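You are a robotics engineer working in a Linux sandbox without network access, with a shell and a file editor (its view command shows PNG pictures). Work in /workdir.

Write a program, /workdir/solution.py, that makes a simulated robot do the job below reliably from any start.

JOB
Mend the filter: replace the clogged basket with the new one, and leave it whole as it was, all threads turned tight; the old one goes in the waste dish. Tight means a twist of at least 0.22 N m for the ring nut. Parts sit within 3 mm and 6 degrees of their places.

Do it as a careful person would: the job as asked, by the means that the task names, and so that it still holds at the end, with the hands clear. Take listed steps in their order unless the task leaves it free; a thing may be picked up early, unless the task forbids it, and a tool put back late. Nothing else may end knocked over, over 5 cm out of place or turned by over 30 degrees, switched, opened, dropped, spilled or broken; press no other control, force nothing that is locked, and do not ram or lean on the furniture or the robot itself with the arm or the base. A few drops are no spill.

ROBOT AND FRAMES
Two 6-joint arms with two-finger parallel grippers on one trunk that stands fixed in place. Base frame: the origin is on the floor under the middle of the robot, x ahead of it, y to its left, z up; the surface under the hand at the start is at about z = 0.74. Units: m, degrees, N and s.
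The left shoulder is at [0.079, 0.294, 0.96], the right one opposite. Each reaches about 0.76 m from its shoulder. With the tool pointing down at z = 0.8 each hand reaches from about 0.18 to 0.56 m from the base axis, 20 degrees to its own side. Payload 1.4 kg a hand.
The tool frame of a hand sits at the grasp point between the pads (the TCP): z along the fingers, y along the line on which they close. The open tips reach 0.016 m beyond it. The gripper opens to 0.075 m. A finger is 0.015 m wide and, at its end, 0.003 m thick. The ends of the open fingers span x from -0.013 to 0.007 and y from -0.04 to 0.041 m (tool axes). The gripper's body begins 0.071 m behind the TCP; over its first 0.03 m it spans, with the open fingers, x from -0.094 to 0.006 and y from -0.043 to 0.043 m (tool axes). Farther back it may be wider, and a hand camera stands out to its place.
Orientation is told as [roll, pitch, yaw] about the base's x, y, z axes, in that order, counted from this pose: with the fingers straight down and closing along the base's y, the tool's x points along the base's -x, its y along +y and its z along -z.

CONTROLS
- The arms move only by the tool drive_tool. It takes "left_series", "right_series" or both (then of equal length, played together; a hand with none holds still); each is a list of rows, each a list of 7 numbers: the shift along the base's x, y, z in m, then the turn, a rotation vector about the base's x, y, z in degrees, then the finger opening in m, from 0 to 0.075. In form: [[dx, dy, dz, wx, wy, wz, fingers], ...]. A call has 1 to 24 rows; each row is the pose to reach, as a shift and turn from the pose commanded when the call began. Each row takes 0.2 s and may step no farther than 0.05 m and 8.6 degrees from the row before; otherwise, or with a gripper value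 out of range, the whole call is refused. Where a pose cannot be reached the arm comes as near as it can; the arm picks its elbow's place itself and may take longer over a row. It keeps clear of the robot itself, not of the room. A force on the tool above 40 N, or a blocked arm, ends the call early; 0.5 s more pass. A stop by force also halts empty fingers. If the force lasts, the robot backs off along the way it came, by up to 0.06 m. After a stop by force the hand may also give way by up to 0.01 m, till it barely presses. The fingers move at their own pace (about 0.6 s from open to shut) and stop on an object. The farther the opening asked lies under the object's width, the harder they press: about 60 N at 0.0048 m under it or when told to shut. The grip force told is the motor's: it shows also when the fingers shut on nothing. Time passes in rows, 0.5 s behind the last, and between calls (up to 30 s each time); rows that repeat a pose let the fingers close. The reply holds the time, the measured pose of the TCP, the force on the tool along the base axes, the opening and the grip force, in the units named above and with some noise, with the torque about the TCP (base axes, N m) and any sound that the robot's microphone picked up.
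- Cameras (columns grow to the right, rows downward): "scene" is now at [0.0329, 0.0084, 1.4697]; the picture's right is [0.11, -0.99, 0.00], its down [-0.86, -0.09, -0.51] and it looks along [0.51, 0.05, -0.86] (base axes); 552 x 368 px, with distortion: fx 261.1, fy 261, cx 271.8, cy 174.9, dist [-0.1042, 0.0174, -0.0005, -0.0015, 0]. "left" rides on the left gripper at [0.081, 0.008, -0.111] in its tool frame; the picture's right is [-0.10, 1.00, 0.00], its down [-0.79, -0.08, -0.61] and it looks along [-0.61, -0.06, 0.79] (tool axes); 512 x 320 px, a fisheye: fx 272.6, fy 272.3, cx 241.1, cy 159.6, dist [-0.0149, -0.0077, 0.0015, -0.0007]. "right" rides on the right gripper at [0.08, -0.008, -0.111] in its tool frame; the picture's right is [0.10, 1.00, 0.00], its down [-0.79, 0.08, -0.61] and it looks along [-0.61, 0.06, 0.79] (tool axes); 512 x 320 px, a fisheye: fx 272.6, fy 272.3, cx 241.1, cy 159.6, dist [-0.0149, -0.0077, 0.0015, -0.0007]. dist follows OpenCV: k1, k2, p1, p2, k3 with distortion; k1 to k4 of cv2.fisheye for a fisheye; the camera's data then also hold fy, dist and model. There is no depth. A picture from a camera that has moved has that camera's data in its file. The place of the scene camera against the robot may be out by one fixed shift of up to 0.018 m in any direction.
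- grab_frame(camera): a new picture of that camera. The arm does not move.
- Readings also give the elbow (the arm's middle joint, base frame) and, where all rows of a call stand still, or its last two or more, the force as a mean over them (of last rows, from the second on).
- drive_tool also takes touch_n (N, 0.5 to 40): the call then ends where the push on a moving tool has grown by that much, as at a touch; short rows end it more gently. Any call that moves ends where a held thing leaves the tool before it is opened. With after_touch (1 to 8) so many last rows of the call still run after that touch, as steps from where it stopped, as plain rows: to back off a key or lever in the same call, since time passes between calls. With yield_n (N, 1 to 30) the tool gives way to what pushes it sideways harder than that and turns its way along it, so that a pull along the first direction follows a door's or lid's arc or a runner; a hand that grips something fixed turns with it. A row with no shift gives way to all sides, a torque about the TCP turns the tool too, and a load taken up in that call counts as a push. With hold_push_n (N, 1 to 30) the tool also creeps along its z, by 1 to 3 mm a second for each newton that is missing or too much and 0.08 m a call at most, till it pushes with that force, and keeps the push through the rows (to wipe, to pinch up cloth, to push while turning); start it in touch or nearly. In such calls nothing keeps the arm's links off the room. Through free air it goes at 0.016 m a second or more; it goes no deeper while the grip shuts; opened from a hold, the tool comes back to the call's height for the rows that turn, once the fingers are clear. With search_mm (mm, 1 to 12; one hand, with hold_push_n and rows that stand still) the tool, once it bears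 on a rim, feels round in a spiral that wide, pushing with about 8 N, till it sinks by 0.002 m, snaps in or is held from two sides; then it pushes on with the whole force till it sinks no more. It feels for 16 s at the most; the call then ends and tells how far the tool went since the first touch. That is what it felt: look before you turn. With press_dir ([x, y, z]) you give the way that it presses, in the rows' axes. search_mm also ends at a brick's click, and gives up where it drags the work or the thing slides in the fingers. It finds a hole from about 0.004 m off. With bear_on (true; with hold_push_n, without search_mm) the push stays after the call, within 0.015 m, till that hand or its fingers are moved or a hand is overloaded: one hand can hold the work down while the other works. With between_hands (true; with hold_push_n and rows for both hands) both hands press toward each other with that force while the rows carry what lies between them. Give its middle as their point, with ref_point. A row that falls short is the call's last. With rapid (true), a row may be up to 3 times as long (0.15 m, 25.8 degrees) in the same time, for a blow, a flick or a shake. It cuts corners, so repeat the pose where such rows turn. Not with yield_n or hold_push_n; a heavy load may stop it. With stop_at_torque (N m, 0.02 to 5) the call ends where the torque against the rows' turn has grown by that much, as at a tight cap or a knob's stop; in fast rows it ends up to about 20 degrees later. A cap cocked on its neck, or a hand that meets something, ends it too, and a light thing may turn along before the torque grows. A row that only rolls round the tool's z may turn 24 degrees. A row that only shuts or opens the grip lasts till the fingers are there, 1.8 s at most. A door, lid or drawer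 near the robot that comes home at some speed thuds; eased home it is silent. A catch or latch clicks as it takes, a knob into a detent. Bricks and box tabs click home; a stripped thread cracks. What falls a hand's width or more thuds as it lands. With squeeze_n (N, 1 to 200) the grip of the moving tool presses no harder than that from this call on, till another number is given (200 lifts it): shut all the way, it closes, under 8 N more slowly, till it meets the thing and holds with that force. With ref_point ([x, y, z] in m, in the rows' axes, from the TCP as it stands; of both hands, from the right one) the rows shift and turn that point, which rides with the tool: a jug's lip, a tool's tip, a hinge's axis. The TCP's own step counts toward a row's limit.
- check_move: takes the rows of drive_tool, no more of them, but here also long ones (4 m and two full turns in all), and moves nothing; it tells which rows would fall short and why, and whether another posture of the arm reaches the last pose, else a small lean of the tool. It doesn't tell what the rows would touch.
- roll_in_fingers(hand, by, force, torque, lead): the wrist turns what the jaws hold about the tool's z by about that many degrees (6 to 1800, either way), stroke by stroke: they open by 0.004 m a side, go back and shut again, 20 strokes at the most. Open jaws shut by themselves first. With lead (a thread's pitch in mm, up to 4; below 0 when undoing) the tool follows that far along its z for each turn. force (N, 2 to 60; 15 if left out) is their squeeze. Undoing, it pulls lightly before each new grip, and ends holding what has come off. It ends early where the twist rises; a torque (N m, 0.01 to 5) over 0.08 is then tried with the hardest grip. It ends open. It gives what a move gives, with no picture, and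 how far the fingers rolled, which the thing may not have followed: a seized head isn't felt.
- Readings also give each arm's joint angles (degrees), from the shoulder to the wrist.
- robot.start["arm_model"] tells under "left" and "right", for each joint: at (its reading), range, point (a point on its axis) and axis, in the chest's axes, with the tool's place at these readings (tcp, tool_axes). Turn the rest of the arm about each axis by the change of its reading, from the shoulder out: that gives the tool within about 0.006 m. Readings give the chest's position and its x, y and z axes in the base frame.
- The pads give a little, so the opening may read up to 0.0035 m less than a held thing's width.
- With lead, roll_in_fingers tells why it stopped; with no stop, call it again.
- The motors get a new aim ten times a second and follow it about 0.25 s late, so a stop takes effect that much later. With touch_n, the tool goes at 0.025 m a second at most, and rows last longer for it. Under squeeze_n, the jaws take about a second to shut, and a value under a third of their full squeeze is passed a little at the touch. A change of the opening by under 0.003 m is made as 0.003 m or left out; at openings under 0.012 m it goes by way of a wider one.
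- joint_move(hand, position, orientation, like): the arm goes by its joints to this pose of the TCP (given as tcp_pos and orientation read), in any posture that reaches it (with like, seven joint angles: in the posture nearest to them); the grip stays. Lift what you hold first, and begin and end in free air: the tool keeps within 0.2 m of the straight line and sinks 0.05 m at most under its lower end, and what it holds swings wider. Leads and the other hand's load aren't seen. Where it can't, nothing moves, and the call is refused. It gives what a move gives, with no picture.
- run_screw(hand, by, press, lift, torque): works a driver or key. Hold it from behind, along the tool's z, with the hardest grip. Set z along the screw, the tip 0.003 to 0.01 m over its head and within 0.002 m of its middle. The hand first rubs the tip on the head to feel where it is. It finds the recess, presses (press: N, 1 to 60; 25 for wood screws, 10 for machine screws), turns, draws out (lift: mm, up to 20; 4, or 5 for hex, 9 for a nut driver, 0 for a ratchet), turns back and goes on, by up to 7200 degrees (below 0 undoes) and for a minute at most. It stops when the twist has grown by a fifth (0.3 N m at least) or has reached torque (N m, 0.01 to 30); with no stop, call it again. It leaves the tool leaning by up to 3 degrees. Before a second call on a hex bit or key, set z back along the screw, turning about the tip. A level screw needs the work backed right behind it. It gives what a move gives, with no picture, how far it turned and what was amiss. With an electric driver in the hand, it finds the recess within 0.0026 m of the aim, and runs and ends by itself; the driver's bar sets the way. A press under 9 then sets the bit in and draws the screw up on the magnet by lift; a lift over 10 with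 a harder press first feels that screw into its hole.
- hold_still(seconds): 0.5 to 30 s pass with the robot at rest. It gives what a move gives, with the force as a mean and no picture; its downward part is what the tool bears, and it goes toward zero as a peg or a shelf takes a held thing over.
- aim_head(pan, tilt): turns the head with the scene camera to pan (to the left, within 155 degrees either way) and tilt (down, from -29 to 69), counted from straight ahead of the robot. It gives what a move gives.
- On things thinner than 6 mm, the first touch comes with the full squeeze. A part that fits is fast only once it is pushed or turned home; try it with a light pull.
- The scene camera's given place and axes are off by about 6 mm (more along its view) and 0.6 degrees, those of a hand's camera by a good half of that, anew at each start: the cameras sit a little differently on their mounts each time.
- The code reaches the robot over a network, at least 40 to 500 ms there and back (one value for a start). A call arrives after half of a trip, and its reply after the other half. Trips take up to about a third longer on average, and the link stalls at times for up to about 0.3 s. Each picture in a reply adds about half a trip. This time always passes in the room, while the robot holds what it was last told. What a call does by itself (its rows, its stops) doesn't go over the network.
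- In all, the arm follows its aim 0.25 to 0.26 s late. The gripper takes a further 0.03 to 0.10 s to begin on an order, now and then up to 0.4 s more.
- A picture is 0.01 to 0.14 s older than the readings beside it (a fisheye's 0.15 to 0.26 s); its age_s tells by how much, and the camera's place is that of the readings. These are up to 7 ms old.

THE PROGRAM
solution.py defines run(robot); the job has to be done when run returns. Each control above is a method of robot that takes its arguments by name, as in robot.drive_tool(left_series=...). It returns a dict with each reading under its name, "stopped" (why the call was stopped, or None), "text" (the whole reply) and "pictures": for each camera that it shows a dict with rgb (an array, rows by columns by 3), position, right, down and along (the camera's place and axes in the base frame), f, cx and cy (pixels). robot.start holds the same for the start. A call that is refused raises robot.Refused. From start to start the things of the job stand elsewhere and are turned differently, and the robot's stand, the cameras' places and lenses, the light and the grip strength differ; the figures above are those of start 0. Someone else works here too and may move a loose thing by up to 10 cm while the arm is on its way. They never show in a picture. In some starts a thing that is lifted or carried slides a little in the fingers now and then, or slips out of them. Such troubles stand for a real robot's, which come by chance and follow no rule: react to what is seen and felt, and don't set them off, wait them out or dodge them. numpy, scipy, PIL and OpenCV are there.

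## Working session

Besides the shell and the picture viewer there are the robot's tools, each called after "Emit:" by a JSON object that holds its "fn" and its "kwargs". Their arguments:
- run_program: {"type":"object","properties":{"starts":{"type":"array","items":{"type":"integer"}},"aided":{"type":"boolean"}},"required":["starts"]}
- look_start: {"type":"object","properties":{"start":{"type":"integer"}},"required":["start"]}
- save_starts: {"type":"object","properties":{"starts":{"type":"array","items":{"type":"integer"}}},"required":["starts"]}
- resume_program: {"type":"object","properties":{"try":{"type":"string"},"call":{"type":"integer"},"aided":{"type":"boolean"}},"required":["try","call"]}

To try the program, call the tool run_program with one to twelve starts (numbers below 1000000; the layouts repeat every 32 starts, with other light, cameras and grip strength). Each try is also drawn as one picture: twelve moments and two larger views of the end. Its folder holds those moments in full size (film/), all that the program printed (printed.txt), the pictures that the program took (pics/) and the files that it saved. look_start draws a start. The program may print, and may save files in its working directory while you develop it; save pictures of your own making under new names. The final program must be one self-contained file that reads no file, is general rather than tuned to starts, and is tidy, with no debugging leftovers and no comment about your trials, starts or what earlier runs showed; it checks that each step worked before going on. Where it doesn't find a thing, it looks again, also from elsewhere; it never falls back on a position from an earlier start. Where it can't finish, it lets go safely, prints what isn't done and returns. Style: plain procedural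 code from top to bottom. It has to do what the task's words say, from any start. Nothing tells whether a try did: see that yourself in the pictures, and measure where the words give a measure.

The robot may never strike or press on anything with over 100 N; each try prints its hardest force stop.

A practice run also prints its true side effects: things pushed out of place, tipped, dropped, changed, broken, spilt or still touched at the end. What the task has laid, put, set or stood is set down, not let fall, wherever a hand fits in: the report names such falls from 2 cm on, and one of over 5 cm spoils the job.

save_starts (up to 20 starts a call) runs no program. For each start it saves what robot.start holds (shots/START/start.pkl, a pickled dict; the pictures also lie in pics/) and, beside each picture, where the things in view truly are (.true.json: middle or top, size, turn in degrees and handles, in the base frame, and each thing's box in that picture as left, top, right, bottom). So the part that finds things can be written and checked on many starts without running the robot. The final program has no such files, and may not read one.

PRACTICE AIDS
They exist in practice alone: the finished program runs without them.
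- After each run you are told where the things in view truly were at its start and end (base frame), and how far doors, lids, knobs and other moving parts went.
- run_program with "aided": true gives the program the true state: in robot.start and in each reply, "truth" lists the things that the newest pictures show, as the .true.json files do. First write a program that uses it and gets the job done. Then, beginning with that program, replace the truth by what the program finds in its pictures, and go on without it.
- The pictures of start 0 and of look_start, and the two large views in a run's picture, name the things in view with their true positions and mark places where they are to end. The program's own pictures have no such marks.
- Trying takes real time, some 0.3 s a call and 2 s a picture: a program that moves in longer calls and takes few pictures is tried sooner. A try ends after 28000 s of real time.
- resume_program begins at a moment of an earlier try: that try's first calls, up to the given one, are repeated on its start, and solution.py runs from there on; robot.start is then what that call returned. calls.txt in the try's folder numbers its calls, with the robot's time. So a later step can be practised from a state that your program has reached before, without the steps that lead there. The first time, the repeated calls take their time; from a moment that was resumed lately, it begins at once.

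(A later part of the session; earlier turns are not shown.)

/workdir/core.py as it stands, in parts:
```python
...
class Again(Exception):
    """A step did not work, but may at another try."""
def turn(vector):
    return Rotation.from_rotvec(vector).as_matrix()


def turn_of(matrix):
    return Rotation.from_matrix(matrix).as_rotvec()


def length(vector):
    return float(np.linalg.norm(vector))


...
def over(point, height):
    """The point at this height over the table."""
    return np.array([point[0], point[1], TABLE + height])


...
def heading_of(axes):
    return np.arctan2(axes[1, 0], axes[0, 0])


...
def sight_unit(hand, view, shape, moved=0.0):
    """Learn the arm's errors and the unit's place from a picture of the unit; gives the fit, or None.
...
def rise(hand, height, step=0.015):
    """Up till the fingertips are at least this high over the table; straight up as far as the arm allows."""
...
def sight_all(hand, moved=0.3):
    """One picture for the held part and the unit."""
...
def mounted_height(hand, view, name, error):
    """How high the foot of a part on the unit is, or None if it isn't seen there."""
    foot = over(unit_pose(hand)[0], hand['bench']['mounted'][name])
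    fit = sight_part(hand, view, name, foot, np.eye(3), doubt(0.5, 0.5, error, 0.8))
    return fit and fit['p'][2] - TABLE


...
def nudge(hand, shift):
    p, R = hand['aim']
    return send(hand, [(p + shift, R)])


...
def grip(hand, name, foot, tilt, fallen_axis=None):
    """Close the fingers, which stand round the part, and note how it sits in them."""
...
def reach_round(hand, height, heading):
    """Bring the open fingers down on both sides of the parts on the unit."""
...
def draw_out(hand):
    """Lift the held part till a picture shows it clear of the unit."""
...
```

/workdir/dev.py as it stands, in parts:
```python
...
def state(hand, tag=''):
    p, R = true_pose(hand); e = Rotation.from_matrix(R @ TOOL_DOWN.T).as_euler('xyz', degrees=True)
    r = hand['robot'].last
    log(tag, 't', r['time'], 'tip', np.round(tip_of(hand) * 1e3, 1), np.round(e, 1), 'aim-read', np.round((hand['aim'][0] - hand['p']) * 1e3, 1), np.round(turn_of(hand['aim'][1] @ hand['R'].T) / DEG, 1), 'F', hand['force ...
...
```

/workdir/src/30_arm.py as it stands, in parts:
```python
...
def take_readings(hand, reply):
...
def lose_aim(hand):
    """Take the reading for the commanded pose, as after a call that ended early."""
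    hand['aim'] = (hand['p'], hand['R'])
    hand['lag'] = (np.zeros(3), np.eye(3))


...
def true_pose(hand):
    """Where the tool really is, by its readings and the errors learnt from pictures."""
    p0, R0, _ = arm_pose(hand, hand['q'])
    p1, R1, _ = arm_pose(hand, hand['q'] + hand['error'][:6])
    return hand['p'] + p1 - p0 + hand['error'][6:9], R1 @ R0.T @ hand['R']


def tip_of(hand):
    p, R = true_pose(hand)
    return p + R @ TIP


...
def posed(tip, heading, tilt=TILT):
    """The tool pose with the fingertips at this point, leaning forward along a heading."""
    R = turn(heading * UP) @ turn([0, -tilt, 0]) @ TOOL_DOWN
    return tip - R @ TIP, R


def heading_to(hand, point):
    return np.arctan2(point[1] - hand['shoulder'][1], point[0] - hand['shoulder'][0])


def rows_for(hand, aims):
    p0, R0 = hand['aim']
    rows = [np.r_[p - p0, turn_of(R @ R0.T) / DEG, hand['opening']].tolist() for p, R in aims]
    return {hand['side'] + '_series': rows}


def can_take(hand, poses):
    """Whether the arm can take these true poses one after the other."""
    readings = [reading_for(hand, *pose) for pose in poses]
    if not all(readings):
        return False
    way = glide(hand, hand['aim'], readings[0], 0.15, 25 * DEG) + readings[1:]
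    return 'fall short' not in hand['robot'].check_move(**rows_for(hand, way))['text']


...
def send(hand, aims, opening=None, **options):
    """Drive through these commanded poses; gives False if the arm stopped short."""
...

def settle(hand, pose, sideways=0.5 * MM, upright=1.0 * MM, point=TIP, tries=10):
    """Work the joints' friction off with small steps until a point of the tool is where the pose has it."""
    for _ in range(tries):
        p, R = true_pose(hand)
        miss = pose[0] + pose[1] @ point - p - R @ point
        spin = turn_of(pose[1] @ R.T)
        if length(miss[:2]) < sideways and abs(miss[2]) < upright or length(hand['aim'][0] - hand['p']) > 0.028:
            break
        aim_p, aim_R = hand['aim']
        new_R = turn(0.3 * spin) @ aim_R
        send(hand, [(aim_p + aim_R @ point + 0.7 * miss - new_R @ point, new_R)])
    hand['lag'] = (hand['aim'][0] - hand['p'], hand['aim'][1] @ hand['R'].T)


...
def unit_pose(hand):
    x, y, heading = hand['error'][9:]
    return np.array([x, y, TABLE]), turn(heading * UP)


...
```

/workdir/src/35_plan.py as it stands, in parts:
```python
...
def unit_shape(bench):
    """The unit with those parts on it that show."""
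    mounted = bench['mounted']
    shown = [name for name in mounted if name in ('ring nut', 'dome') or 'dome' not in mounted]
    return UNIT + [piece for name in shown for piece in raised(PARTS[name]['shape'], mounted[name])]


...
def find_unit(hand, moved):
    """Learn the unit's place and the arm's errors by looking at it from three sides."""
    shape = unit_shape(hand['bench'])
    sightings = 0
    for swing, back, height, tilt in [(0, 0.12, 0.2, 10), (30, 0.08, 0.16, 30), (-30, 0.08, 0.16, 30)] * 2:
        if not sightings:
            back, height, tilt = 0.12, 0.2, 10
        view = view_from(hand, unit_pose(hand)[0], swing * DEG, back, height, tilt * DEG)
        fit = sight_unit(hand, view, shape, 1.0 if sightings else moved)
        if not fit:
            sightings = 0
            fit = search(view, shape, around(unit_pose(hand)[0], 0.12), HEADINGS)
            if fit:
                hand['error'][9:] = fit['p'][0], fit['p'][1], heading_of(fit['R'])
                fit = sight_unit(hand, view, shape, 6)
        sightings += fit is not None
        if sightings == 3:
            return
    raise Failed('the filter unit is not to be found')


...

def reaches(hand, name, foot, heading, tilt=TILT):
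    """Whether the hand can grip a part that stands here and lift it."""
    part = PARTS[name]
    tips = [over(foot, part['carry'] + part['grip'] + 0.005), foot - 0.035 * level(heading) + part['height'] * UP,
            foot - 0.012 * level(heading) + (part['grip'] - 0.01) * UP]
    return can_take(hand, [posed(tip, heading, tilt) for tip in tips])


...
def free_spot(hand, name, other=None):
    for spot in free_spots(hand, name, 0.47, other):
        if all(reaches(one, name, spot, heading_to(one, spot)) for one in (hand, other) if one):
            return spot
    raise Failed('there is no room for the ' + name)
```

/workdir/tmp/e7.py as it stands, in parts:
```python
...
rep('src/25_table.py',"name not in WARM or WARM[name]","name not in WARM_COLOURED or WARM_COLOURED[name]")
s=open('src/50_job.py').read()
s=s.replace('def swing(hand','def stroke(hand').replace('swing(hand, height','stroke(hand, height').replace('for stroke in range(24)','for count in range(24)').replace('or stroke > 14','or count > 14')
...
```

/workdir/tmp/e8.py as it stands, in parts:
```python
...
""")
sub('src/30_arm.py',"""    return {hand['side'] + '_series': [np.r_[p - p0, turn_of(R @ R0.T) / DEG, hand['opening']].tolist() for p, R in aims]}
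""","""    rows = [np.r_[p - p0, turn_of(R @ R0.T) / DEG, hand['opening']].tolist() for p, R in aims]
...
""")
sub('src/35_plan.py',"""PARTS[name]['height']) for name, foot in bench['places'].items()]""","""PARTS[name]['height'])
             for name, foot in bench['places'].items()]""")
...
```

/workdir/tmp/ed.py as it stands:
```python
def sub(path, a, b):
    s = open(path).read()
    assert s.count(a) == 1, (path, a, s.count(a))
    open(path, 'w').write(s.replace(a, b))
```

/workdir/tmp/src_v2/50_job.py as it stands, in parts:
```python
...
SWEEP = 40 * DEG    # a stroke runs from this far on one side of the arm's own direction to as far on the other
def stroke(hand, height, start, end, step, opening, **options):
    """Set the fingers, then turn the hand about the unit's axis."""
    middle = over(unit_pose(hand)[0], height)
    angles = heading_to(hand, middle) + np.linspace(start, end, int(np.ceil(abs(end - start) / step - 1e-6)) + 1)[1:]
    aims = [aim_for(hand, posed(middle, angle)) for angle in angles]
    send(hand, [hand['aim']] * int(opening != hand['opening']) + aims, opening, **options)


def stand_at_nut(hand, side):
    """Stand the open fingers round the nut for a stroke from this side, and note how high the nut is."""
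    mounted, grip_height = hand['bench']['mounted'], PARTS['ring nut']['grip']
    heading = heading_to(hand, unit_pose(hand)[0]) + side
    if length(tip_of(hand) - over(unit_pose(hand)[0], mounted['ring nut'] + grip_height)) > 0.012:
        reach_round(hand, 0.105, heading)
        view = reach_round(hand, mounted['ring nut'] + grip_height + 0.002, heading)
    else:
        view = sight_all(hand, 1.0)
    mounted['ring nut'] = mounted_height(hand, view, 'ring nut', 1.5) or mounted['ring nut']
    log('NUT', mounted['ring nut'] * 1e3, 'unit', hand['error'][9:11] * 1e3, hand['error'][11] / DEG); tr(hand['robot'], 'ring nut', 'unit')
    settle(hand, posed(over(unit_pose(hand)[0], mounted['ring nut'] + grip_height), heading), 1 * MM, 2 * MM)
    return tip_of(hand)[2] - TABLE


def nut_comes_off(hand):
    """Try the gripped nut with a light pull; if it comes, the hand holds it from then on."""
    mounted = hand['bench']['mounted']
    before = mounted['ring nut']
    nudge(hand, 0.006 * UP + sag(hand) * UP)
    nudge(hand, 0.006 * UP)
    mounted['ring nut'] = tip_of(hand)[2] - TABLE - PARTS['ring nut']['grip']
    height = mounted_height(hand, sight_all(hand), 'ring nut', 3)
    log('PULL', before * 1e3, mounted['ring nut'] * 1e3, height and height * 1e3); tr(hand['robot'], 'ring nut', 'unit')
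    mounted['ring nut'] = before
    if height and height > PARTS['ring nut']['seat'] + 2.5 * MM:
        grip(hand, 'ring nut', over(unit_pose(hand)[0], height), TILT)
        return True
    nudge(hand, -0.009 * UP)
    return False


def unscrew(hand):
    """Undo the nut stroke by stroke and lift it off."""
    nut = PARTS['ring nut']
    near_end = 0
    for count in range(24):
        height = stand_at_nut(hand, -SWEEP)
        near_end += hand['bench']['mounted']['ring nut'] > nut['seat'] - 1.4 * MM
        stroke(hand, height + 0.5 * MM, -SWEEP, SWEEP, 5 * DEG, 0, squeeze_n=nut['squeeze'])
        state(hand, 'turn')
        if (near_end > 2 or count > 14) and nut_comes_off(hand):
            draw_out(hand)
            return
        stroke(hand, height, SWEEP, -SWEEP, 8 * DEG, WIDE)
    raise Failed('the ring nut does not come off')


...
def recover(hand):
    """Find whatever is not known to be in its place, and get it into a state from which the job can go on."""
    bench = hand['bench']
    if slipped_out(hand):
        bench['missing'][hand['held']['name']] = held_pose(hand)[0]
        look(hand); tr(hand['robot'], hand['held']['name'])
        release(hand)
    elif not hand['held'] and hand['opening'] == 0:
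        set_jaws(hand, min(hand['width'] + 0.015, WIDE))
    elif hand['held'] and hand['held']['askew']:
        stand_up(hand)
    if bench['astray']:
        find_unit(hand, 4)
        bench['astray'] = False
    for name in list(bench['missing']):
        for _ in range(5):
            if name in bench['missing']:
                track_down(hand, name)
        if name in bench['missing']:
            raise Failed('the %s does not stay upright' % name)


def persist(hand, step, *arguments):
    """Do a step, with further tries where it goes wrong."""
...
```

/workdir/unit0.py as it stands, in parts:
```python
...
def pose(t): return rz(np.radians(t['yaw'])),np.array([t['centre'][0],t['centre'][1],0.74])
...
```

```bash
cd /workdir && cat > tmp/e1.py <<'E'
from ed import sub
sub('src/50_job.py', '''    mounted = hand['bench']['mounted']
    before = mounted['ring nut']
    nudge(hand, 0.006 * UP + sag(hand) * UP)
    nudge(hand, 0.006 * UP)
    mounted['ring nut'] = tip_of(hand)[2] - TABLE - PARTS['ring nut']['grip']
    height = mounted_height(hand, sight_all(hand), 'ring nut', 3)
    log('PULL', before * 1e3, mounted['ring nut'] * 1e3, height and height * 1e3); tr(hand['robot'], 'ring nut', 'unit')
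    mounted['ring nut'] = before
    if height and height > PARTS['ring nut']['seat'] + 2.5 * MM:
        grip(hand, 'ring nut', over(unit_pose(hand)[0], height), TILT)
        return True
    nudge(hand, -0.009 * UP)
    return False
''', '''    mounted, nut = hand['bench']['mounted'], PARTS['ring nut']
    before = mounted['ring nut']
    for _ in range(5):
        if tip_of(hand)[2] < TABLE + nut['seat'] + nut['grip'] + 6 * MM and sag(hand) > -13 * MM:
            nudge(hand, 0.005 * UP)
    view = sight_all(hand)
    mounted['ring nut'] = tip_of(hand)[2] - TABLE - nut['grip']
    height = mounted_height(hand, view, 'ring nut', 3)
    log('PULL', before * 1e3, mounted['ring nut'] * 1e3, height and height * 1e3, sag(hand) * 1e3, hand['force']); tr(hand['robot'], 'ring nut', 'unit')
    mounted['ring nut'] = before
    if height and height > nut['seat'] + 2.5 * MM:
        grip(hand, 'ring nut', over(unit_pose(hand)[0], height), TILT)
        return True
    nudge(hand, sag(hand) * UP)
    return False
''')
sub('src/50_job.py', '''    """Undo the nut stroke by stroke and lift it off."""
    nut = PARTS['ring nut']
    near_end = 0
    for count in range(24):
        height = stand_at_nut(hand, -SWEEP)
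        near_end += hand['bench']['mounted']['ring nut'] > nut['seat'] - 1.4 * MM
        stroke(hand, height + 0.5 * MM, -SWEEP, SWEEP, 5 * DEG, 0, squeeze_n=nut['squeeze'])
        state(hand, 'turn')
        if (near_end > 2 or count > 14) and nut_comes_off(hand):
            draw_out(hand)
            return
        stroke(hand, height, SWEEP, -SWEEP, 8 * DEG, WIDE)
''', '''    """Undo the nut stroke by stroke and lift it off. Once out of its thread it can bind on the neck, so the last
    strokes draw it upwards and stop at any resistance."""
    nut = PARTS['ring nut']
    for count in range(24):
        height = stand_at_nut(hand, -SWEEP)
        last = hand['bench']['mounted']['ring nut'] > nut['seat'] - 1.8 * MM or count > 12
        draw, guard = (4 * MM, dict(stop_at_torque=0.3)) if last else (0.5 * MM, {})
        stroke(hand, height + draw, -SWEEP, SWEEP, 5 * DEG, 0, squeeze_n=nut['squeeze'], **guard)
        state(hand, 'turn')
        if last and nut_comes_off(hand):
            draw_out(hand)
            return
        reached = heading_of(hand['R'] @ TOOL_DOWN) - heading_to(hand, tip_of(hand))
        stroke(hand, height, reached, -SWEEP, 8 * DEG, WIDE)
''')
sub('src/50_job.py', '''    angles = heading_to(hand, middle) + np.linspace(start, end, int(np.ceil(abs(end - start) / step - 1e-6)) + 1)[1:]
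''', '''    angles = heading_to(hand, middle) + np.linspace(start, end, int(abs(end - start) / step - 1e-6) + 2)[1:]
''')
sub('src/30_arm.py', '''def can_take(hand, poses):
    """Whether the arm can take these true poses one after the other."""''', '''def can_take(hand, poses, later=False):
    """Whether the arm can take these true poses one after the other, now or when the other arm has gone."""''')
sub('src/30_arm.py', '''    return 'fall short' not in hand['robot'].check_move(**rows_for(hand, way))['text']
''', '''    verdict = hand['robot'].check_move(**rows_for(hand, way))['text']
    return 'fall short' not in verdict or later and 'the other arm' in verdict
''')
sub('src/35_plan.py', '''def reaches(hand, name, foot, heading, tilt=TILT):''', '''def reaches(hand, name, foot, heading, tilt=TILT, later=False):''')
sub('src/35_plan.py', '''    return can_take(hand, [posed(tip, heading, tilt) for tip in tips])''', '''    return can_take(hand, [posed(tip, heading, tilt) for tip in tips], later)''')
sub('src/35_plan.py', '''        if all(reaches(one, name, spot, heading_to(one, spot)) for one in (hand, other) if one):''', '''        if all(reaches(one, name, spot, heading_to(one, spot), later=one is other) for one in (hand, other) if one):''')
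E
PYTHONPATH=tmp python3 tmp/e1.py && cat > exp17.py <<'E'
def run(robot):
    robot = Spy(robot)
    hand = dict(HAND0, robot=robot)
    take_readings(hand, robot.start); lose_aim(hand); hand['opening'] = WIDE if hand['width'] > 0.07 else 0
    hand['bench']['mounted']['ring nut'] = 70.3 * MM
    try:
        persist(hand, pick, 'ring nut')
    except Failed as e:
        log('FAILED', e)
E
./mk tmp/model.py exp17.py
```

```text
(no output)
```

Emit:
{"fn": "resume_program", "kwargs": {"try": "024_start110", "call": 77, "aided": true}}

```text
start 110: the program ran to its end; ended at 179 s after 11 calls; force stops 0; side effects: sf nut is still touched; picture: runs/032_start110/film.png
truly, at the start (base frame, m): suction filter unit middle [0.506, 0.029, 0.783], turned -140.0 degrees; new basket middle [0.487, 0.263, 0.791], turned 51.0 degrees; coarse strainer middle [0.506, 0.029, 0.822], turned -140.0 degrees; splash cone middle [0.506, 0.029, 0.853], turned -140.0 degrees; filter dome middle [0.506, 0.029, 0.848], turned -140.0 degrees; ring nut middle [0.506, 0.029, 0.816], turned -140.0 degrees; waste dish top [0.512, -0.199, 0.746], turned -89.0 degrees; waste dish middle [0.512, -0.199, 0.753], turned -89.0 degrees; blue spares tray middle [0.484, 0.297, 0.745], turned -62.0 degrees
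truly, at the end (base frame, m): suction filter unit middle [0.505, 0.03, 0.783], turned -138.0 degrees; new basket middle [0.487, 0.263, 0.791], turned 51.0 degrees; coarse strainer middle [0.505, 0.03, 0.822], turned -138.0 degrees; splash cone middle [0.505, 0.03, 0.853], turned -138.0 degrees; seal ring middle [0.505, 0.03, 0.817], turned -136.0 degrees; filter dome middle [0.505, 0.031, 0.848], turned -135.0 degrees; ring nut middle [0.502, 0.031, 0.905], turned -113.0 degrees; clogged basket middle [0.505, 0.03, 0.821], turned -138.0 degrees; waste dish top [0.512, -0.199, 0.746], turned -89.0 degrees; waste dish middle [0.512, -0.199, 0.753], turned -89.0 degrees; blue spares tray middle [0.484, 0.297, 0.745], turned -62.0 degrees; suction filter leaflet middle [0.804, -0.004, 0.873], turned -94.0 degrees
```

Emit:
{"fn": "resume_program", "kwargs": {"try": "024_start110", "call": 78, "aided": true}}

```text
start 110: the program ran to its end; ended at 238 s after 63 calls; force stops 0; side effects: none; picture: runs/033_start110/film.png
truly, at the start (base frame, m): suction filter unit middle [0.506, 0.029, 0.783], turned -140.0 degrees; new basket middle [0.487, 0.263, 0.791], turned 51.0 degrees; coarse strainer middle [0.506, 0.029, 0.822], turned -140.0 degrees; splash cone middle [0.506, 0.029, 0.853], turned -140.0 degrees; filter dome middle [0.506, 0.029, 0.848], turned -140.0 degrees; ring nut middle [0.506, 0.029, 0.816], turned -140.0 degrees; waste dish top [0.512, -0.199, 0.746], turned -89.0 degrees; waste dish middle [0.512, -0.199, 0.753], turned -89.0 degrees; blue spares tray middle [0.484, 0.297, 0.745], turned -62.0 degrees
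truly, at the end (base frame, m): suction filter unit middle [0.489, 0.029, 0.783], turned -107.0 degrees; new basket middle [0.487, 0.263, 0.791], turned 51.0 degrees; coarse strainer middle [0.489, 0.029, 0.822], turned -108.0 degrees; splash cone middle [0.49, 0.029, 0.853], turned -108.0 degrees; seal ring middle [0.49, 0.029, 0.817], turned -106.0 degrees; filter dome middle [0.489, 0.029, 0.848], turned -106.0 degrees; ring nut middle [0.489, 0.029, 0.822], turned -80.0 degrees; clogged basket middle [0.489, 0.029, 0.821], turned -108.0 degrees; waste dish top [0.512, -0.199, 0.746], turned -89.0 degrees; blue spares tray middle [0.484, 0.297, 0.745], turned -62.0 degrees; waste dish middle [0.512, -0.199, 0.753], turned -89.0 degrees; suction filter leaflet middle [0.804, -0.004, 0.873], turned -94.0 degrees
Trying again: the filter unit is not where it was.
Trying again: the filter unit is not where it was.
Trying again: the filter unit is not where it was.
Trying again: the filter unit is not where it was.
Trying again: the filter unit is not where it was.
Trying again: the filter unit is not where it was.
Trying again: the filter unit is not where it was.
```

```bash
cd /workdir && for d in $(ls -d runs/* | tail -2); do echo $d; cat $d/printed.txt; head -70 $d/log.txt | cut -c1-210; done
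```

```text
runs/032_start110
[0] == pick ['ring nut']
[1]   fit 6 match 0.80 n 219 |z| 2.1 d [-0.9  2.3 -0.4] [0.2 0.1 0.3]
[1]   fit 1 match 0.87 n 151 |z| 1.5 d [ 0.4 -0.4 -0.2] [-0.6 -0.1  0. ]
[1] NUT 70.1129 unit [507.4391  32.5546] 40.3261
[1]    truth ring nut [506.  29. 822.] -115.0 0
[1]    truth unit [506.  29. 783.] -140.0 0
[4] STOP stopped in row 4 (left hand): the torque grew by the amount asked; the commanded pose is now the measured one
[4] TEXT stopped in row 4 (left hand): the torque grew by the amount asked; the commanded pose is now the measured one
[4] turn t 171.6 tip [507.4  32.1 814.1] [  0.2 -30.2 -68.2] aim-read [0. 0. 0.] [0. 0. 0.] F [-1.8  0.9 -1.8] T [-0.17  0.15  0.06] w 0.0616 20.1
[8]   fit 6 match 0.79 n 203 |z| 4.8 d [-0.  -0.6  1.1] [-0.1  0.   0.9]
[8]   fit 1 match 0.88 n 107 |z| 1.0 d [-0.2  0.1  1. ] [-0.6  0.3  0. ]
[8] PULL 70.1129 77.8424 78.8066 -5.7 [ 0.8  0.4 -1.4]
[8]    truth ring nut [505.  30. 831.] -113.0 1
[8]    truth unit [505.  30. 783.] -138.0 0
[11]   fit 1 match 0.93 n 143 |z| 0.8 d [-0.1 -0.2 -0. ] [-0.5  0.1  0. ]
[11]   fit 1 match 0.93 n 143 |z| 0.5 d [-0.1 -0.3 -0.1] [-0.6  0.1  0. ]
[11]   fit 6 match 0.83 n 135 |z| 0.7 d [ 0.3 -0.9  0.1] [-0.1 -0.  -0.1]
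runs/033_start110
Trying again: the filter unit is not where it was.
Trying again: the filter unit is not where it was.
Trying again: the filter unit is not where it was.
Trying again: the filter unit is not where it was.
Trying again: the filter unit is not where it was.
Trying again: the filter unit is not where it was.
Trying again: the filter unit is not where it was.
[1] == pick ['ring nut']
[2]   fit 6 match 0.22 n 183 |z| 1.6 d [ 1.1 -1.6  1.1] [-0.1 -0.2  0.8]
[3]   fit 6 match 0.32 n 272 |z| 3.8 d [-16.2   2.1  -1.4] [0.2 0.7 0.4]
[3] AGAIN the filter unit is not where it was
[6]   fit 8 match 0.52 n 305 |z| 3.9 d [-15.3   0.8  -2.2] [0.  0.5 5.3]
[8]   fit 8 match 0.63 n 329 |z| 2.2 d [-2.7 -1.7  1.7] [-0.3  0.1  0.1]
[10]   fit 8 match 0.52 n 344 |z| 1.7 d [ 1.4  1.9 -1.7] [ 0.4 -0.2  0.1]
[10] == pick ['ring nut']
[12]   fit 6 match 0.24 n 104 |z| 1.3 d [-1.8 -0.7  0.2] [-0.   0.1 -0.4]
[13]   fit 6 match 0.26 n 104 |z| 0.6 d [-1.8 -0.9  0.2] [-0.  -0.  -0.8]
[13] AGAIN the filter unit is not where it was
[16]   fit 8 match 0.52 n 303 |z| 0.7 d [-0.1 -0.2 -0.8] [-0.1  0.1  0.4]
[18]   fit 8 match 0.62 n 323 |z| 1.7 d [-0.4 -2.1  2. ] [-0.4 -0.2 -0.1]
[20]   fit 8 match 0.52 n 343 |z| 1.7 d [ 0.4  2.  -2.1] [ 0.4 -0.   0.1]
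[20] == pick ['ring nut']
[22]   fit 6 match 0.25 n 88 |z| 1.1 d [-2.   0.4 -0.2] [0.  0.2 0.1]
[23]   fit 6 match 0.29 n 89 |z| 0.9 d [-2.   1.3 -0.4] [0.1 0.  1.3]
[23] AGAIN the filter unit is not where it was
[26]   fit 8 match 0.54 n 300 |z| 0.7 d [-0.4 -0.7 -0.6] [0. 0. 1.]
[28]   fit 8 match 0.62 n 321 |z| 1.7 d [-1.1 -1.2  1.3] [-0.4 -0.  -0.3]
[30]   fit 8 match 0.52 n 341 |z| 1.9 d [ 1.9  2.  -1.5] [ 0.4 -0.3 -0.3]
[30] == pick ['ring nut']
[32]   fit 6 match 0.25 n 90 |z| 0.9 d [-1.7  0.1 -0.1] [0.  0.1 0. ]
[33]   fit 6 match 0.30 n 89 |z| 0.9 d [-1.5 -1.   0.3] [ 0.  -0.   1.7]
[33] AGAIN the filter unit is not where it was
[36]   fit 8 match 0.54 n 303 |z| 0.8 d [-1.  -1.2 -0.8] [-0.1  0.2  0.3]
[38]   fit 8 match 0.62 n 324 |z| 1.3 d [-0.8 -0.5  1.1] [-0.3  0.  -0.1]
[40]   fit 8 match 0.53 n 341 |z| 1.7 d [ 2.1  1.9 -1.3] [ 0.4 -0.2 -0. ]
[40] == pick ['ring nut']
[42]   fit 6 match 0.28 n 84 |z| 1.1 d [-1.9  0.6 -0.3] [0.1 0.1 0.2]
[43]   fit 6 match 0.34 n 99 |z| 2.0 d [-2.6  4.6 -0.8] [-0.   0.1  3.3]
[43] AGAIN the filter unit is not where it was
[46]   fit 8 match 0.53 n 299 |z| 1.0 d [-1.7 -0.8 -0.2] [0.  0.1 2.1]
[48]   fit 8 match 0.62 n 324 |z| 1.8 d [-0.6 -1.  -0.1] [-0.3  0.2  0.8]
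[50]   fit 8 match 0.53 n 339 |z| 1.7 d [ 1.9  2.1 -0.6] [ 0.3 -0.4 -0.5]
[50] == pick ['ring nut']
[52]   fit 6 match 0.27 n 83 |z| 1.2 d [-0.7  1.1 -1. ] [ 0.1  0.1 -0.4]
[53]   fit 6 match 0.34 n 96 |z| 1.4 d [-2.3  4.4 -0.9] [-0.   0.   0.7]
[53] AGAIN the filter unit is not where it was
[56]   fit 8 match 0.55 n 299 |z| 1.8 d [-0.9  0.2 -0.5] [0.  0.1 4.2]
[58]   fit 8 match 0.63 n 327 |z| 1.3 d [-0.6 -1.4 -0.2] [-0.3  0.2 -0.6]
[60]   fit 8 match 0.53 n 335 |z| 1.0 d [ 0.9  0.6 -0.2] [ 0.2 -0.2  0.4]
[60] == pick ['ring nut']
[62]   fit 6 match 0.30 n 77 |z| 0.6 d [-0.9  0.4 -0.3] [0.1 0.1 0.2]
[63]   fit 6 match 0.37 n 94 |z| 2.0 d [-1.8  4.7 -1.5] [ 0.1  0.  -2.2]
[63] AGAIN the filter unit is not where it was
[63] FAILED the filter unit is not where it was
```

```bash
cd /workdir && cat > tmp/e2.py <<'E'
from ed import sub
sub('src/35_plan.py', '''    """Learn the unit's place and the arm's errors by looking at it from three sides."""
    shape = unit_shape(hand['bench'])
''', '''    """Learn the unit's place and the arm's errors by looking at it from three sides."""
    bench, shape = hand['bench'], unit_shape(hand['bench'])
''')
sub('src/35_plan.py', '''        fit = sight_unit(hand, view, shape, 1.0 if sightings else moved)
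''', '''        fit = None if bench['astray'] and not sightings else sight_unit(hand, view, shape, 1.0 if sightings else moved)
''')
sub('src/35_plan.py', '''        if sightings == 3:
            return
''', '''        if sightings == 3:
            bench['astray'] = False
            return
''')
sub('src/50_job.py', '''        find_unit(hand, 4)
        bench['astray'] = False
''', '''        find_unit(hand, 4)
''')
E
PYTHONPATH=tmp python3 tmp/e2.py && ./mk tmp/model.py exp17.py
```

```text
(no output)
```

Emit:
{"fn": "resume_program", "kwargs": {"try": "024_start110", "call": 78, "aided": true}}

```text
start 110: the program ran to its end; ended at 238 s after 37 calls; force stops 0; side effects: sf nut is still touched; picture: runs/034_start110/film.png
truly, at the start (base frame, m): suction filter unit middle [0.506, 0.029, 0.783], turned -140.0 degrees; new basket middle [0.487, 0.263, 0.791], turned 51.0 degrees; coarse strainer middle [0.506, 0.029, 0.822], turned -140.0 degrees; splash cone middle [0.506, 0.029, 0.853], turned -140.0 degrees; filter dome middle [0.506, 0.029, 0.848], turned -140.0 degrees; ring nut middle [0.506, 0.029, 0.816], turned -140.0 degrees; waste dish top [0.512, -0.199, 0.746], turned -89.0 degrees; waste dish middle [0.512, -0.199, 0.753], turned -89.0 degrees; blue spares tray middle [0.484, 0.297, 0.745], turned -62.0 degrees
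truly, at the end (base frame, m): suction filter unit middle [0.489, 0.029, 0.783], turned -107.0 degrees; new basket middle [0.487, 0.263, 0.791], turned 51.0 degrees; coarse strainer middle [0.489, 0.029, 0.822], turned -108.0 degrees; splash cone middle [0.49, 0.029, 0.853], turned -108.0 degrees; seal ring middle [0.489, 0.029, 0.817], turned -104.0 degrees; filter dome middle [0.489, 0.029, 0.848], turned -29.0 degrees; ring nut middle [0.486, 0.031, 0.907], turned -47.0 degrees; clogged basket middle [0.489, 0.029, 0.821], turned -108.0 degrees; waste dish top [0.512, -0.199, 0.746], turned -89.0 degrees; waste dish middle [0.512, -0.199, 0.753], turned -89.0 degrees; blue spares tray middle [0.484, 0.297, 0.745], turned -62.0 degrees; suction filter leaflet middle [0.804, -0.004, 0.873], turned -94.0 degrees
Trying again: the filter unit is not where it was.
```

```bash
cd /workdir && for d in $(ls -d runs/* | tail -1); do echo $d; cat $d/printed.txt; head -70 $d/log.txt | cut -c1-210; done
```

```text
runs/034_start110
Trying again: the filter unit is not where it was.
[1] == pick ['ring nut']
[2]   fit 6 match 0.22 n 183 |z| 1.6 d [ 1.1 -1.6  1.1] [-0.1 -0.2  0.8]
[3]   fit 6 match 0.32 n 272 |z| 3.8 d [-16.2   2.1  -1.4] [0.2 0.7 0.4]
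[3] AGAIN the filter unit is not where it was
[6]   search 8 45 16.5s match 0.79 n 306 [490.5994  33.7033 738.8622] 72.3483
[6]   fit 8 match 0.79 n 306 |z| 1.3 d [ 0.2 -0.1 -1.4] [0.  0.4 0. ]
[8]   fit 8 match 0.85 n 340 |z| 1.8 d [-0.9 -2.9  1.3] [-0.3  0.   0.2]
[10]   fit 8 match 0.79 n 325 |z| 2.2 d [ 1.4  2.2 -1.9] [ 0.4 -0.3 -0.2]
[10] == pick ['ring nut']
[12]   fit 6 match 0.86 n 78 |z| 1.6 d [-1.6 -1.3  0.9] [-0.1  0.1 -0.2]
[14]   fit 6 match 0.91 n 112 |z| 1.0 d [-0.7  0.2  0.5] [ 0.1 -0.   0.2]
[17]   fit 6 match 0.84 n 59 |z| 2.5 d [2.4 2.3 0.2] [ 0.1 -0.1  0.1]
[19]   fit 6 match 0.83 n 144 |z| 2.5 d [-2.4 -2.  -0.8] [0.1 0.1 0.2]
[19]   fit 1 match 0.88 n 133 |z| 1.5 d [-0.  -0.5 -0.2] [-1.   0.1  0. ]
[19] NUT 70.127 unit [492.1871  31.9641] 72.7221
[19]    truth ring nut [489.  29. 822.] -80.0 0
[19]    truth unit [489.  29. 783.] -107.0 0
[21] turn t 217.7 tip [489.3  30.5 836.3] [  5.8 -34.1   3. ] aim-read [-15.3  -5.6 -27.2] [-0.2  4.9 -3.2] F [-4.4  4.3  7.8] T [-0.12  0.11 -0.19] w 0.0463 18.1
[22]   fit 6 match 0.82 n 195 |z| 3.4 d [-2.  -2.4 -1.6] [-0.6  0.3  0.5]
[22]   fit 1 match 0.47 n 89 |z| 0.7 d [ 0.2 -0.  -1.5] [ 0.2 -0.   0. ]
[22] PULL 70.127 93.8485 None 27.2383 [-4.4  4.3  7.8]
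[22]    truth ring nut [489.  29. 822.] -80.0 0
[22]    truth unit [489.  29. 783.] -107.0 0
[25]   fit 6 match 0.80 n 187 |z| 4.0 d [ 2.4 -0.6  0.5] [-0.1 -0.7 -2.4]
[25]   fit 1 match 0.88 n 127 |z| 1.0 d [-0.  -0.4  0.4] [-0.3 -0.1  0. ]
[25] NUT 70.5672 unit [491.9216  32.9305] 71.3748
[25]    truth ring nut [489.  29. 822.] -126.0 0
[25]    truth unit [489.  29. 783.] -107.0 0
[33] turn t 232.8 tip [493.   34.8 824.4] [  2.2 -33.3   6.9] aim-read [-14.2  -1.9  -2.6] [ 0.5  3.3 -4.2] F [-2.6  2.2 -0.3] T [-0.01 -0.04 -0.03] w 0.0606 19.4
[34]   fit 6 match 0.79 n 207 |z| 5.6 d [-1.4  0.6  1.1] [-0.2  0.2  1.6]
[34]   fit 1 match 0.83 n 111 |z| 3.8 d [ 0.2  0.6 -0.4] [ 1.9 -2.   0. ]
[34] PULL 70.5672 79.424 78.9991 2.5603 [-2.6  2.2 -0.3]
[34]    truth ring nut [488.  29. 831.] -47.0 3
[34]    truth unit [489.  29. 783.] -107.0 0
[37]   fit 1 match 0.77 n 148 |z| 1.7 d [ 1.  -0.1 -1.1] [ 0.  -0.3 -0. ]
[37]   fit 1 match 0.78 n 148 |z| 0.8 d [ 1.3 -0.  -1.2] [ 0.  -0.3 -0. ]
[37]   fit 6 match 0.86 n 121 |z| 5.0 d [ 4.7 -0.9  3.2] [-0.1 -0.6 -0.2]
```

```bash
cd /workdir && grep -H " turn t " runs/0*/log.txt | awk '{w=$(NF-1); if (w<0.058) print}' | cut -c1-220; grep -E "^\[|left_tcp|left_wrist_force|left_orient" runs/034_start110/text.txt | paste -sd' ' | sed 's/ \[\([0-9]*\)\] drive/\n[\1] drive/g' | cut -c1-200 | sed -n 5,16p
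```

```text
runs/034_start110/log.txt:[21] turn t 217.7 tip [489.3  30.5 836.3] [  5.8 -34.1   3. ] aim-read [-15.3  -5.6 -27.2] [-0.2  4.9 -3.2] F [-4.4  4.3  7.8] T [-0.12  0.11 -0.19] w 0.0463 18.1
[9] drive_tool {} [12]  left_tcp_pos: [0.459, 0.1076, 0.9127] left_orientation: [-2.9, -31.2, -54.0] left_wrist_force: [-0.1, -0.2, 0.2]
[11] drive_tool {} [3]  left_tcp_pos: [0.4935, 0.0629, 0.9053] left_orientation: [-2.5, -31.2, -64.0] left_wrist_force: [-3.0, 1.2, -0.1]
[13] drive_tool {} [5]  left_tcp_pos: [0.5003, 0.0409, 0.8616] left_orientation: [-2.8, -31.6, -64.5] left_wrist_force: [-0.1, -0.5, -0.3]
[15] drive_tool {} [4]  left_tcp_pos: [0.512, 0.0427, 0.9017] left_orientation: [-3.9, -33.5, -59.7] left_wrist_force: [-0.8, 0.5, -1.0]
[16] drive_tool {} [2]  left_tcp_pos: [0.4944, 0.0578, 0.9099] left_orientation: [-2.9, -31.2, -64.4] left_wrist_force: [0.0, -0.3, 0.0]
[18] drive_tool {} [7]  left_tcp_pos: [0.4994, 0.0445, 0.8469] left_orientation: [-3.1, -31.5, -64.0] left_wrist_force: [-2.1, 1.7, 6.1]
[20] drive_tool {} [1]  left_tcp_pos: [0.4986, 0.0438, 0.8466] left_orientation: [-2.4, -31.9, -64.5] left_wrist_force: [-1.7, 4.8, 11.2]
[21] drive_tool {'squeeze_n': 20, 'stop_at_torque': 0.3} [17]  left_tcp_pos: [0.4808, 0.0289, 0.8504] left_orientation: [7.1, -33.2, 3.7] left_wrist_force: [-4.4, 4.3, 7.8]
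[23] drive_tool {} [1]  left_tcp_pos: [0.4805, 0.028, 0.8519] left_orientation: [6.8, -32.4, 5.0] left_wrist_force: [-3.5, 3.1, -0.2]
[24] drive_tool {} [12]  left_tcp_pos: [0.4799, 0.0348, 0.8187] left_orientation: [-1.5, -25.3, -69.5] left_wrist_force: [-1.5, 1.5, 0.5]
[26] drive_tool {} [1]  left_tcp_pos: [0.4838, 0.0302, 0.8258] left_orientation: [-2.3, -26.8, -70.0] left_wrist_force: [-3.7, 0.7, -0.6]
[27] drive_tool {} [1]  left_tcp_pos: [0.4865, 0.0338, 0.8255] left_orientation: [-2.5, -27.5, -69.8] left_wrist_force: [1.4, -1.6, -0.1]
```

```bash
cd /workdir && cat > tmp/e3.py <<'E'
from ed import sub
sub('src/30_arm.py', '''def settle(hand, pose, sideways=0.5 * MM, upright=1.0 * MM, point=TIP, tries=10):
    """Work the joints' friction off with small steps until a point of the tool is where the pose has it."""
    for _ in range(tries):
        p, R = true_pose(hand)
        miss = pose[0] + pose[1] @ point - p - R @ point
        spin = turn_of(pose[1] @ R.T)
        if length(miss[:2]) < sideways and abs(miss[2]) < upright or length(hand['aim'][0] - hand['p']) > 0.028:
            break
        aim_p, aim_R = hand['aim']
        new_R = turn(0.3 * spin) @ aim_R
        send(hand, [(aim_p + aim_R @ point + 0.7 * miss - new_R @ point, new_R)])
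    hand['lag'] = (hand['aim'][0] - hand['p'], hand['aim'][1] @ hand['R'].T)
''', '''def settle(hand, pose, sideways, upright):
    """Work the joints' friction off with small steps until the fingertips are where the pose has them; gives False
    if something is in their way."""
    for _ in range(10):
        miss = pose[0] + pose[1] @ TIP - tip_of(hand)
        if length(hand['aim'][0] - hand['p']) > 0.028:
            return False
        if length(miss[:2]) < sideways and abs(miss[2]) < upright:
            break
        aim_p, aim_R = hand['aim']
        new_R = turn(0.3 * turn_of(pose[1] @ true_pose(hand)[1].T)) @ aim_R
        send(hand, [(aim_p + aim_R @ TIP + 0.7 * miss - new_R @ TIP, new_R)])
    hand['lag'] = (hand['aim'][0] - hand['p'], hand['aim'][1] @ hand['R'].T)
    return True
''')
sub('src/50_job.py', '''        reach_round(hand, 0.105, heading)
''', '''        reach_round(hand, 0.105, heading)
        settle(hand, posed(over(unit_pose(hand)[0], 0.105), heading), 2 * MM, 4 * MM)
''')
sub('src/50_job.py', '''    settle(hand, posed(over(unit_pose(hand)[0], mounted['ring nut'] + grip_height), heading), 1 * MM, 2 * MM)
''', '''    if not settle(hand, posed(over(unit_pose(hand)[0], mounted['ring nut'] + grip_height), heading), 1 * MM, 2 * MM):
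        rise(hand, 0.155)
        raise Again('the fingers do not get round the ring nut')
''')
E
PYTHONPATH=tmp python3 tmp/e3.py && grep -n "settle(" src/*.py && ./mk
```

```text
src/30_arm.py:174:def settle(hand, pose, sideways, upright):
src/40_handling.py:161:    settle(hand, posed(foot + part['grip'] * UP, heading), 0.8 * MM, 1.1 * MM)
src/40_handling.py:191:    settle(hand, posed(foot + part['grip'] * UP, heading, tilt), 0.8 * MM, 1.1 * MM)
src/45_fallen.py:70:    settle(hand, pose, 1 * MM, 1.2 * MM)
src/50_job.py:20:        settle(hand, posed(over(unit_pose(hand)[0], 0.105), heading), 2 * MM, 4 * MM)
src/50_job.py:26:    if not settle(hand, posed(over(unit_pose(hand)[0], mounted['ring nut'] + grip_height), heading), 1 * MM, 2 * MM):
```

Emit:
{"fn": "run_program", "kwargs": {"starts": [105,110,9,14,46,103,5,20], "aided": true}}

```text
start 105: the program ran to its end; ended at 871 s after 558 calls; force stops 0; side effects: none; picture: runs/035_start105/film.png
truly, at the start (base frame, m): suction filter unit middle [0.509, 0.018, 0.783], turned -109.0 degrees; new basket middle [0.377, 0.306, 0.791], turned 27.0 degrees; coarse strainer middle [0.509, 0.018, 0.822], turned -109.0 degrees; splash cone middle [0.509, 0.018, 0.853], turned -109.0 degrees; filter dome middle [0.509, 0.018, 0.848], turned -109.0 degrees; ring nut middle [0.509, 0.018, 0.816], turned -109.0 degrees; waste dish top [0.368, -0.201, 0.746], turned -97.0 degrees; waste dish middle [0.368, -0.201, 0.753], turned -97.0 degrees; blue spares tray middle [0.394, 0.277, 0.745], turned -81.0 degrees
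truly, at the end (base frame, m): suction filter unit middle [0.508, 0.019, 0.783], turned -111.0 degrees; new basket middle [0.508, 0.019, 0.821], turned -8.0 degrees; coarse strainer middle [0.508, 0.019, 0.822], turned -107.0 degrees; splash cone middle [0.509, 0.019, 0.853], turned -107.0 degrees; filter dome middle [0.508, 0.02, 0.848], turned -111.0 degrees; ring nut middle [0.508, 0.019, 0.816], turned -133.0 degrees; clogged basket middle [0.372, -0.2, 0.791], turned -149.0 degrees; waste dish top [0.368, -0.201, 0.746], turned -97.0 degrees; blue spares tray middle [0.394, 0.277, 0.745], turned -81.0 degrees; waste dish middle [0.368, -0.201, 0.753], turned -97.0 degrees
The filter is mended.

start 110: the program ran to its end; ended at 750 s after 551 calls; force stops 0; side effects: none; picture: runs/035_start110/film.png
truly, at the start (base frame, m): suction filter unit middle [0.506, 0.029, 0.783], turned -140.0 degrees; new basket middle [0.487, 0.263, 0.791], turned 51.0 degrees; coarse strainer middle [0.506, 0.029, 0.822], turned -140.0 degrees; splash cone middle [0.506, 0.029, 0.853], turned -140.0 degrees; filter dome middle [0.506, 0.029, 0.848], turned -140.0 degrees; ring nut middle [0.506, 0.029, 0.816], turned -140.0 degrees; waste dish top [0.512, -0.199, 0.746], turned -89.0 degrees; waste dish middle [0.512, -0.199, 0.753], turned -89.0 degrees; blue spares tray middle [0.484, 0.297, 0.745], turned -62.0 degrees
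truly, at the end (base frame, m): suction filter unit middle [0.505, 0.03, 0.783], turned -140.0 degrees; new basket middle [0.505, 0.03, 0.821], turned 23.0 degrees; coarse strainer middle [0.505, 0.03, 0.822], turned -142.0 degrees; splash cone middle [0.505, 0.03, 0.853], turned -142.0 degrees; filter dome middle [0.505, 0.03, 0.848], turned -140.0 degrees; ring nut middle [0.505, 0.03, 0.816], turned -165.0 degrees; clogged basket middle [0.513, -0.203, 0.791], turned -177.0 degrees; waste dish top [0.512, -0.199, 0.746], turned -89.0 degrees; blue spares tray middle [0.484, 0.297, 0.745], turned -62.0 degrees; waste dish middle [0.512, -0.199, 0.753], turned -89.0 degrees
The filter is mended.

start 9: the program ran to its end; ended at 1730 s after 683 calls; force stops 0; side effects: none; picture: runs/035_start9/film.png
truly, at the start (base frame, m): suction filter unit middle [0.509, 0.018, 0.783], turned -109.0 degrees; new basket middle [0.377, 0.306, 0.791], turned 27.0 degrees; coarse strainer middle [0.509, 0.018, 0.822], turned -109.0 degrees; splash cone middle [0.509, 0.018, 0.853], turned -109.0 degrees; filter dome middle [0.509, 0.018, 0.848], turned -109.0 degrees; ring nut middle [0.509, 0.018, 0.816], turned -109.0 degrees; waste dish top [0.368, -0.201, 0.746], turned -97.0 degrees; waste dish middle [0.368, -0.201, 0.753], turned -97.0 degrees; blue spares tray middle [0.394, 0.277, 0.745], turned -81.0 degrees; suction filter leaflet middle [0.721, 0.037, 0.873], turned -95.0 degrees
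truly, at the end (base frame, m): suction filter unit middle [0.508, 0.018, 0.783], turned -109.0 degrees; coarse strainer middle [0.509, 0.018, 0.822], turned -100.0 degrees; splash cone middle [0.509, 0.018, 0.853], turned -99.0 degrees; seal ring middle [0.509, 0.018, 0.817], turned -109.0 degrees; filter dome middle [0.546, 0.181, 0.767], turned -91.0 degrees; ring nut middle [0.469, 0.461, 0.751], turned -67.0 degrees; clogged basket middle [0.368, -0.203, 0.791], turned -144.0 degrees; waste dish top [0.368, -0.201, 0.746], turned -97.0 degrees; blue spares tray middle [0.394, 0.277, 0.745], turned -81.0 degrees; waste dish middle [0.368, -0.201, 0.753], turned -97.0 degrees
Trying again: the dome is not where it was.
Trying again: the dome is not where it was.
Trying again: the dome is not where it was.
Trying again: the dome is not where it was.
Trying again: the dome is not where it was.
Trying again: the dome is not where it was.
Trying again: the dome is not where it seemed to be.
Stopped: the dome is not where it seemed to be. Still to do: put the filter together, tighten the ring nut.

start 14: the program ran to its end; ended at 949 s after 550 calls; force stops 0; side effects: none; picture: runs/035_start14/film.png
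truly, at the start (base frame, m): suction filter unit middle [0.506, 0.029, 0.783], turned -140.0 degrees; new basket middle [0.487, 0.263, 0.791], turned 51.0 degrees; coarse strainer middle [0.506, 0.029, 0.822], turned -140.0 degrees; splash cone middle [0.506, 0.029, 0.853], turned -140.0 degrees; filter dome middle [0.506, 0.029, 0.848], turned -140.0 degrees; ring nut middle [0.506, 0.029, 0.816], turned -140.0 degrees; waste dish top [0.512, -0.199, 0.746], turned -89.0 degrees; waste dish middle [0.512, -0.199, 0.753], turned -89.0 degrees; blue spares tray middle [0.484, 0.297, 0.745], turned -62.0 degrees
truly, at the end (base frame, m): suction filter unit middle [0.504, 0.03, 0.783], turned -140.0 degrees; new basket middle [0.504, 0.029, 0.821], turned 24.0 degrees; coarse strainer middle [0.505, 0.029, 0.822], turned -142.0 degrees; splash cone middle [0.505, 0.029, 0.853], turned -142.0 degrees; filter dome middle [0.504, 0.03, 0.848], turned -143.0 degrees; ring nut middle [0.504, 0.03, 0.816], turned -158.0 degrees; clogged basket middle [0.511, -0.202, 0.791], turned -178.0 degrees; waste dish top [0.512, -0.199, 0.746], turned -89.0 degrees; blue spares tray middle [0.484, 0.297, 0.745], turned -62.0 degrees; waste dish middle [0.512, -0.199, 0.753], turned -89.0 degrees
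The filter is mended.

start 46: the program ran to its end; ended at 806 s after 535 calls; force stops 0; side effects: none; picture: runs/035_start46/film.png
truly, at the start (base frame, m): suction filter unit middle [0.506, 0.029, 0.783], turned -140.0 degrees; new basket middle [0.487, 0.263, 0.791], turned 51.0 degrees; coarse strainer middle [0.506, 0.029, 0.822], turned -140.0 degrees; splash cone middle [0.506, 0.029, 0.853], turned -140.0 degrees; filter dome middle [0.506, 0.029, 0.848], turned -140.0 degrees; ring nut middle [0.506, 0.029, 0.816], turned -140.0 degrees; waste dish top [0.512, -0.199, 0.746], turned -89.0 degrees; waste dish middle [0.512, -0.199, 0.753], turned -89.0 degrees; blue spares tray middle [0.484, 0.297, 0.745], turned -62.0 degrees
truly, at the end (base frame, m): suction filter unit middle [0.505, 0.03, 0.783], turned -140.0 degrees; new basket middle [0.505, 0.029, 0.821], turned 19.0 degrees; coarse strainer middle [0.505, 0.029, 0.822], turned -144.0 degrees; splash cone middle [0.505, 0.029, 0.853], turned -145.0 degrees; filter dome middle [0.504, 0.029, 0.848], turned -141.0 degrees; ring nut middle [0.505, 0.03, 0.816], turned -162.0 degrees; clogged basket middle [0.509, -0.201, 0.791], turned -177.0 degrees; waste dish top [0.512, -0.199, 0.746], turned -89.0 degrees; blue spares tray middle [0.484, 0.297, 0.745], turned -62.0 degrees; waste dish middle [0.512, -0.199, 0.753], turned -89.0 degrees
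The filter is mended.

start 103: the program ran to its end; ended at 961 s after 525 calls; force stops 0; side effects: none; picture: runs/035_start103/film.png
truly, at the start (base frame, m): suction filter unit middle [0.54, 0.166, 0.783], turned -119.0 degrees; new basket middle [0.46, 0.346, 0.791], turned -56.0 degrees; coarse strainer middle [0.54, 0.166, 0.822], turned -119.0 degrees; splash cone middle [0.54, 0.166, 0.853], turned -119.0 degrees; filter dome middle [0.54, 0.166, 0.848], turned -119.0 degrees; ring nut middle [0.54, 0.166, 0.816], turned -119.0 degrees; waste dish top [0.474, -0.07, 0.746], turned -115.0 degrees; waste dish middle [0.474, -0.07, 0.753], turned -115.0 degrees; blue spares tray middle [0.476, 0.378, 0.745], turned -100.0 degrees
truly, at the end (base frame, m): suction filter unit middle [0.54, 0.166, 0.783], turned -119.0 degrees; new basket middle [0.54, 0.166, 0.821], turned -79.0 degrees; coarse strainer middle [0.54, 0.166, 0.822], turned -127.0 degrees; splash cone middle [0.54, 0.166, 0.853], turned -126.0 degrees; seal ring middle [0.54, 0.166, 0.817], turned -119.0 degrees; filter dome middle [0.54, 0.166, 0.848], turned -119.0 degrees; ring nut middle [0.54, 0.166, 0.816], turned -140.0 degrees; clogged basket middle [0.473, -0.075, 0.791], turned -145.0 degrees; waste dish top [0.474, -0.07, 0.746], turned -115.0 degrees; blue spares tray middle [0.476, 0.378, 0.745], turned -100.0 degrees
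The filter is mended.

start 5: the program ran to its end; ended at 721 s after 473 calls; force stops 0; side effects: none; picture: runs/035_start5/film.png
truly, at the start (base frame, m): suction filter unit middle [0.488, 0.094, 0.783], turned -82.0 degrees; new basket middle [0.504, 0.384, 0.791], turned 56.0 degrees; splash cone middle [0.488, 0.094, 0.853], turned -82.0 degrees; filter dome middle [0.488, 0.094, 0.848], turned -82.0 degrees; ring nut middle [0.488, 0.094, 0.816], turned -82.0 degrees; waste dish top [0.492, -0.102, 0.746], turned -57.0 degrees; waste dish middle [0.492, -0.102, 0.753], turned -57.0 degrees; blue spares tray middle [0.533, 0.4, 0.745], turned -105.0 degrees
truly, at the end (base frame, m): suction filter unit middle [0.487, 0.094, 0.783], turned -82.0 degrees; new basket middle [0.488, 0.095, 0.821], turned 19.0 degrees; coarse strainer middle [0.488, 0.095, 0.822], turned -86.0 degrees; splash cone middle [0.488, 0.095, 0.853], turned -93.0 degrees; filter dome middle [0.487, 0.095, 0.848], turned -82.0 degrees; ring nut middle [0.487, 0.094, 0.816], turned -103.0 degrees; clogged basket middle [0.482, -0.092, 0.791], turned -99.0 degrees; waste dish top [0.492, -0.102, 0.746], turned -57.0 degrees; blue spares tray middle [0.533, 0.4, 0.745], turned -105.0 degrees
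The filter is mended.

start 20: the program ran to its end; ended at 671 s after 477 calls; force stops 0; side effects: none; picture: runs/035_start20/film.png
truly, at the start (base frame, m): suction filter unit middle [0.502, 0.11, 0.783], turned -32.0 degrees; new basket middle [0.521, 0.377, 0.791], turned -69.0 degrees; coarse strainer middle [0.502, 0.11, 0.822], turned -32.0 degrees; splash cone middle [0.502, 0.11, 0.853], turned -32.0 degrees; filter dome middle [0.502, 0.11, 0.848], turned -32.0 degrees; ring nut middle [0.502, 0.11, 0.816], turned -32.0 degrees; waste dish top [0.493, -0.107, 0.746], turned -75.0 degrees; waste dish middle [0.493, -0.107, 0.753], turned -75.0 degrees; blue spares tray middle [0.549, 0.392, 0.745], turned -82.0 degrees
truly, at the end (base frame, m): suction filter unit middle [0.499, 0.111, 0.783], turned -34.0 degrees; new basket middle [0.499, 0.111, 0.821], turned -103.0 degrees; coarse strainer middle [0.499, 0.111, 0.822], turned -34.0 degrees; splash cone middle [0.499, 0.111, 0.853], turned -36.0 degrees; filter dome middle [0.499, 0.111, 0.848], turned -34.0 degrees; ring nut middle [0.499, 0.111, 0.816], turned -58.0 degrees; clogged basket middle [0.48, -0.106, 0.791], turned -53.0 degrees; waste dish top [0.493, -0.107, 0.746], turned -75.0 degrees; blue spares tray middle [0.549, 0.392, 0.745], turned -82.0 degrees
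The filter is mended.
```

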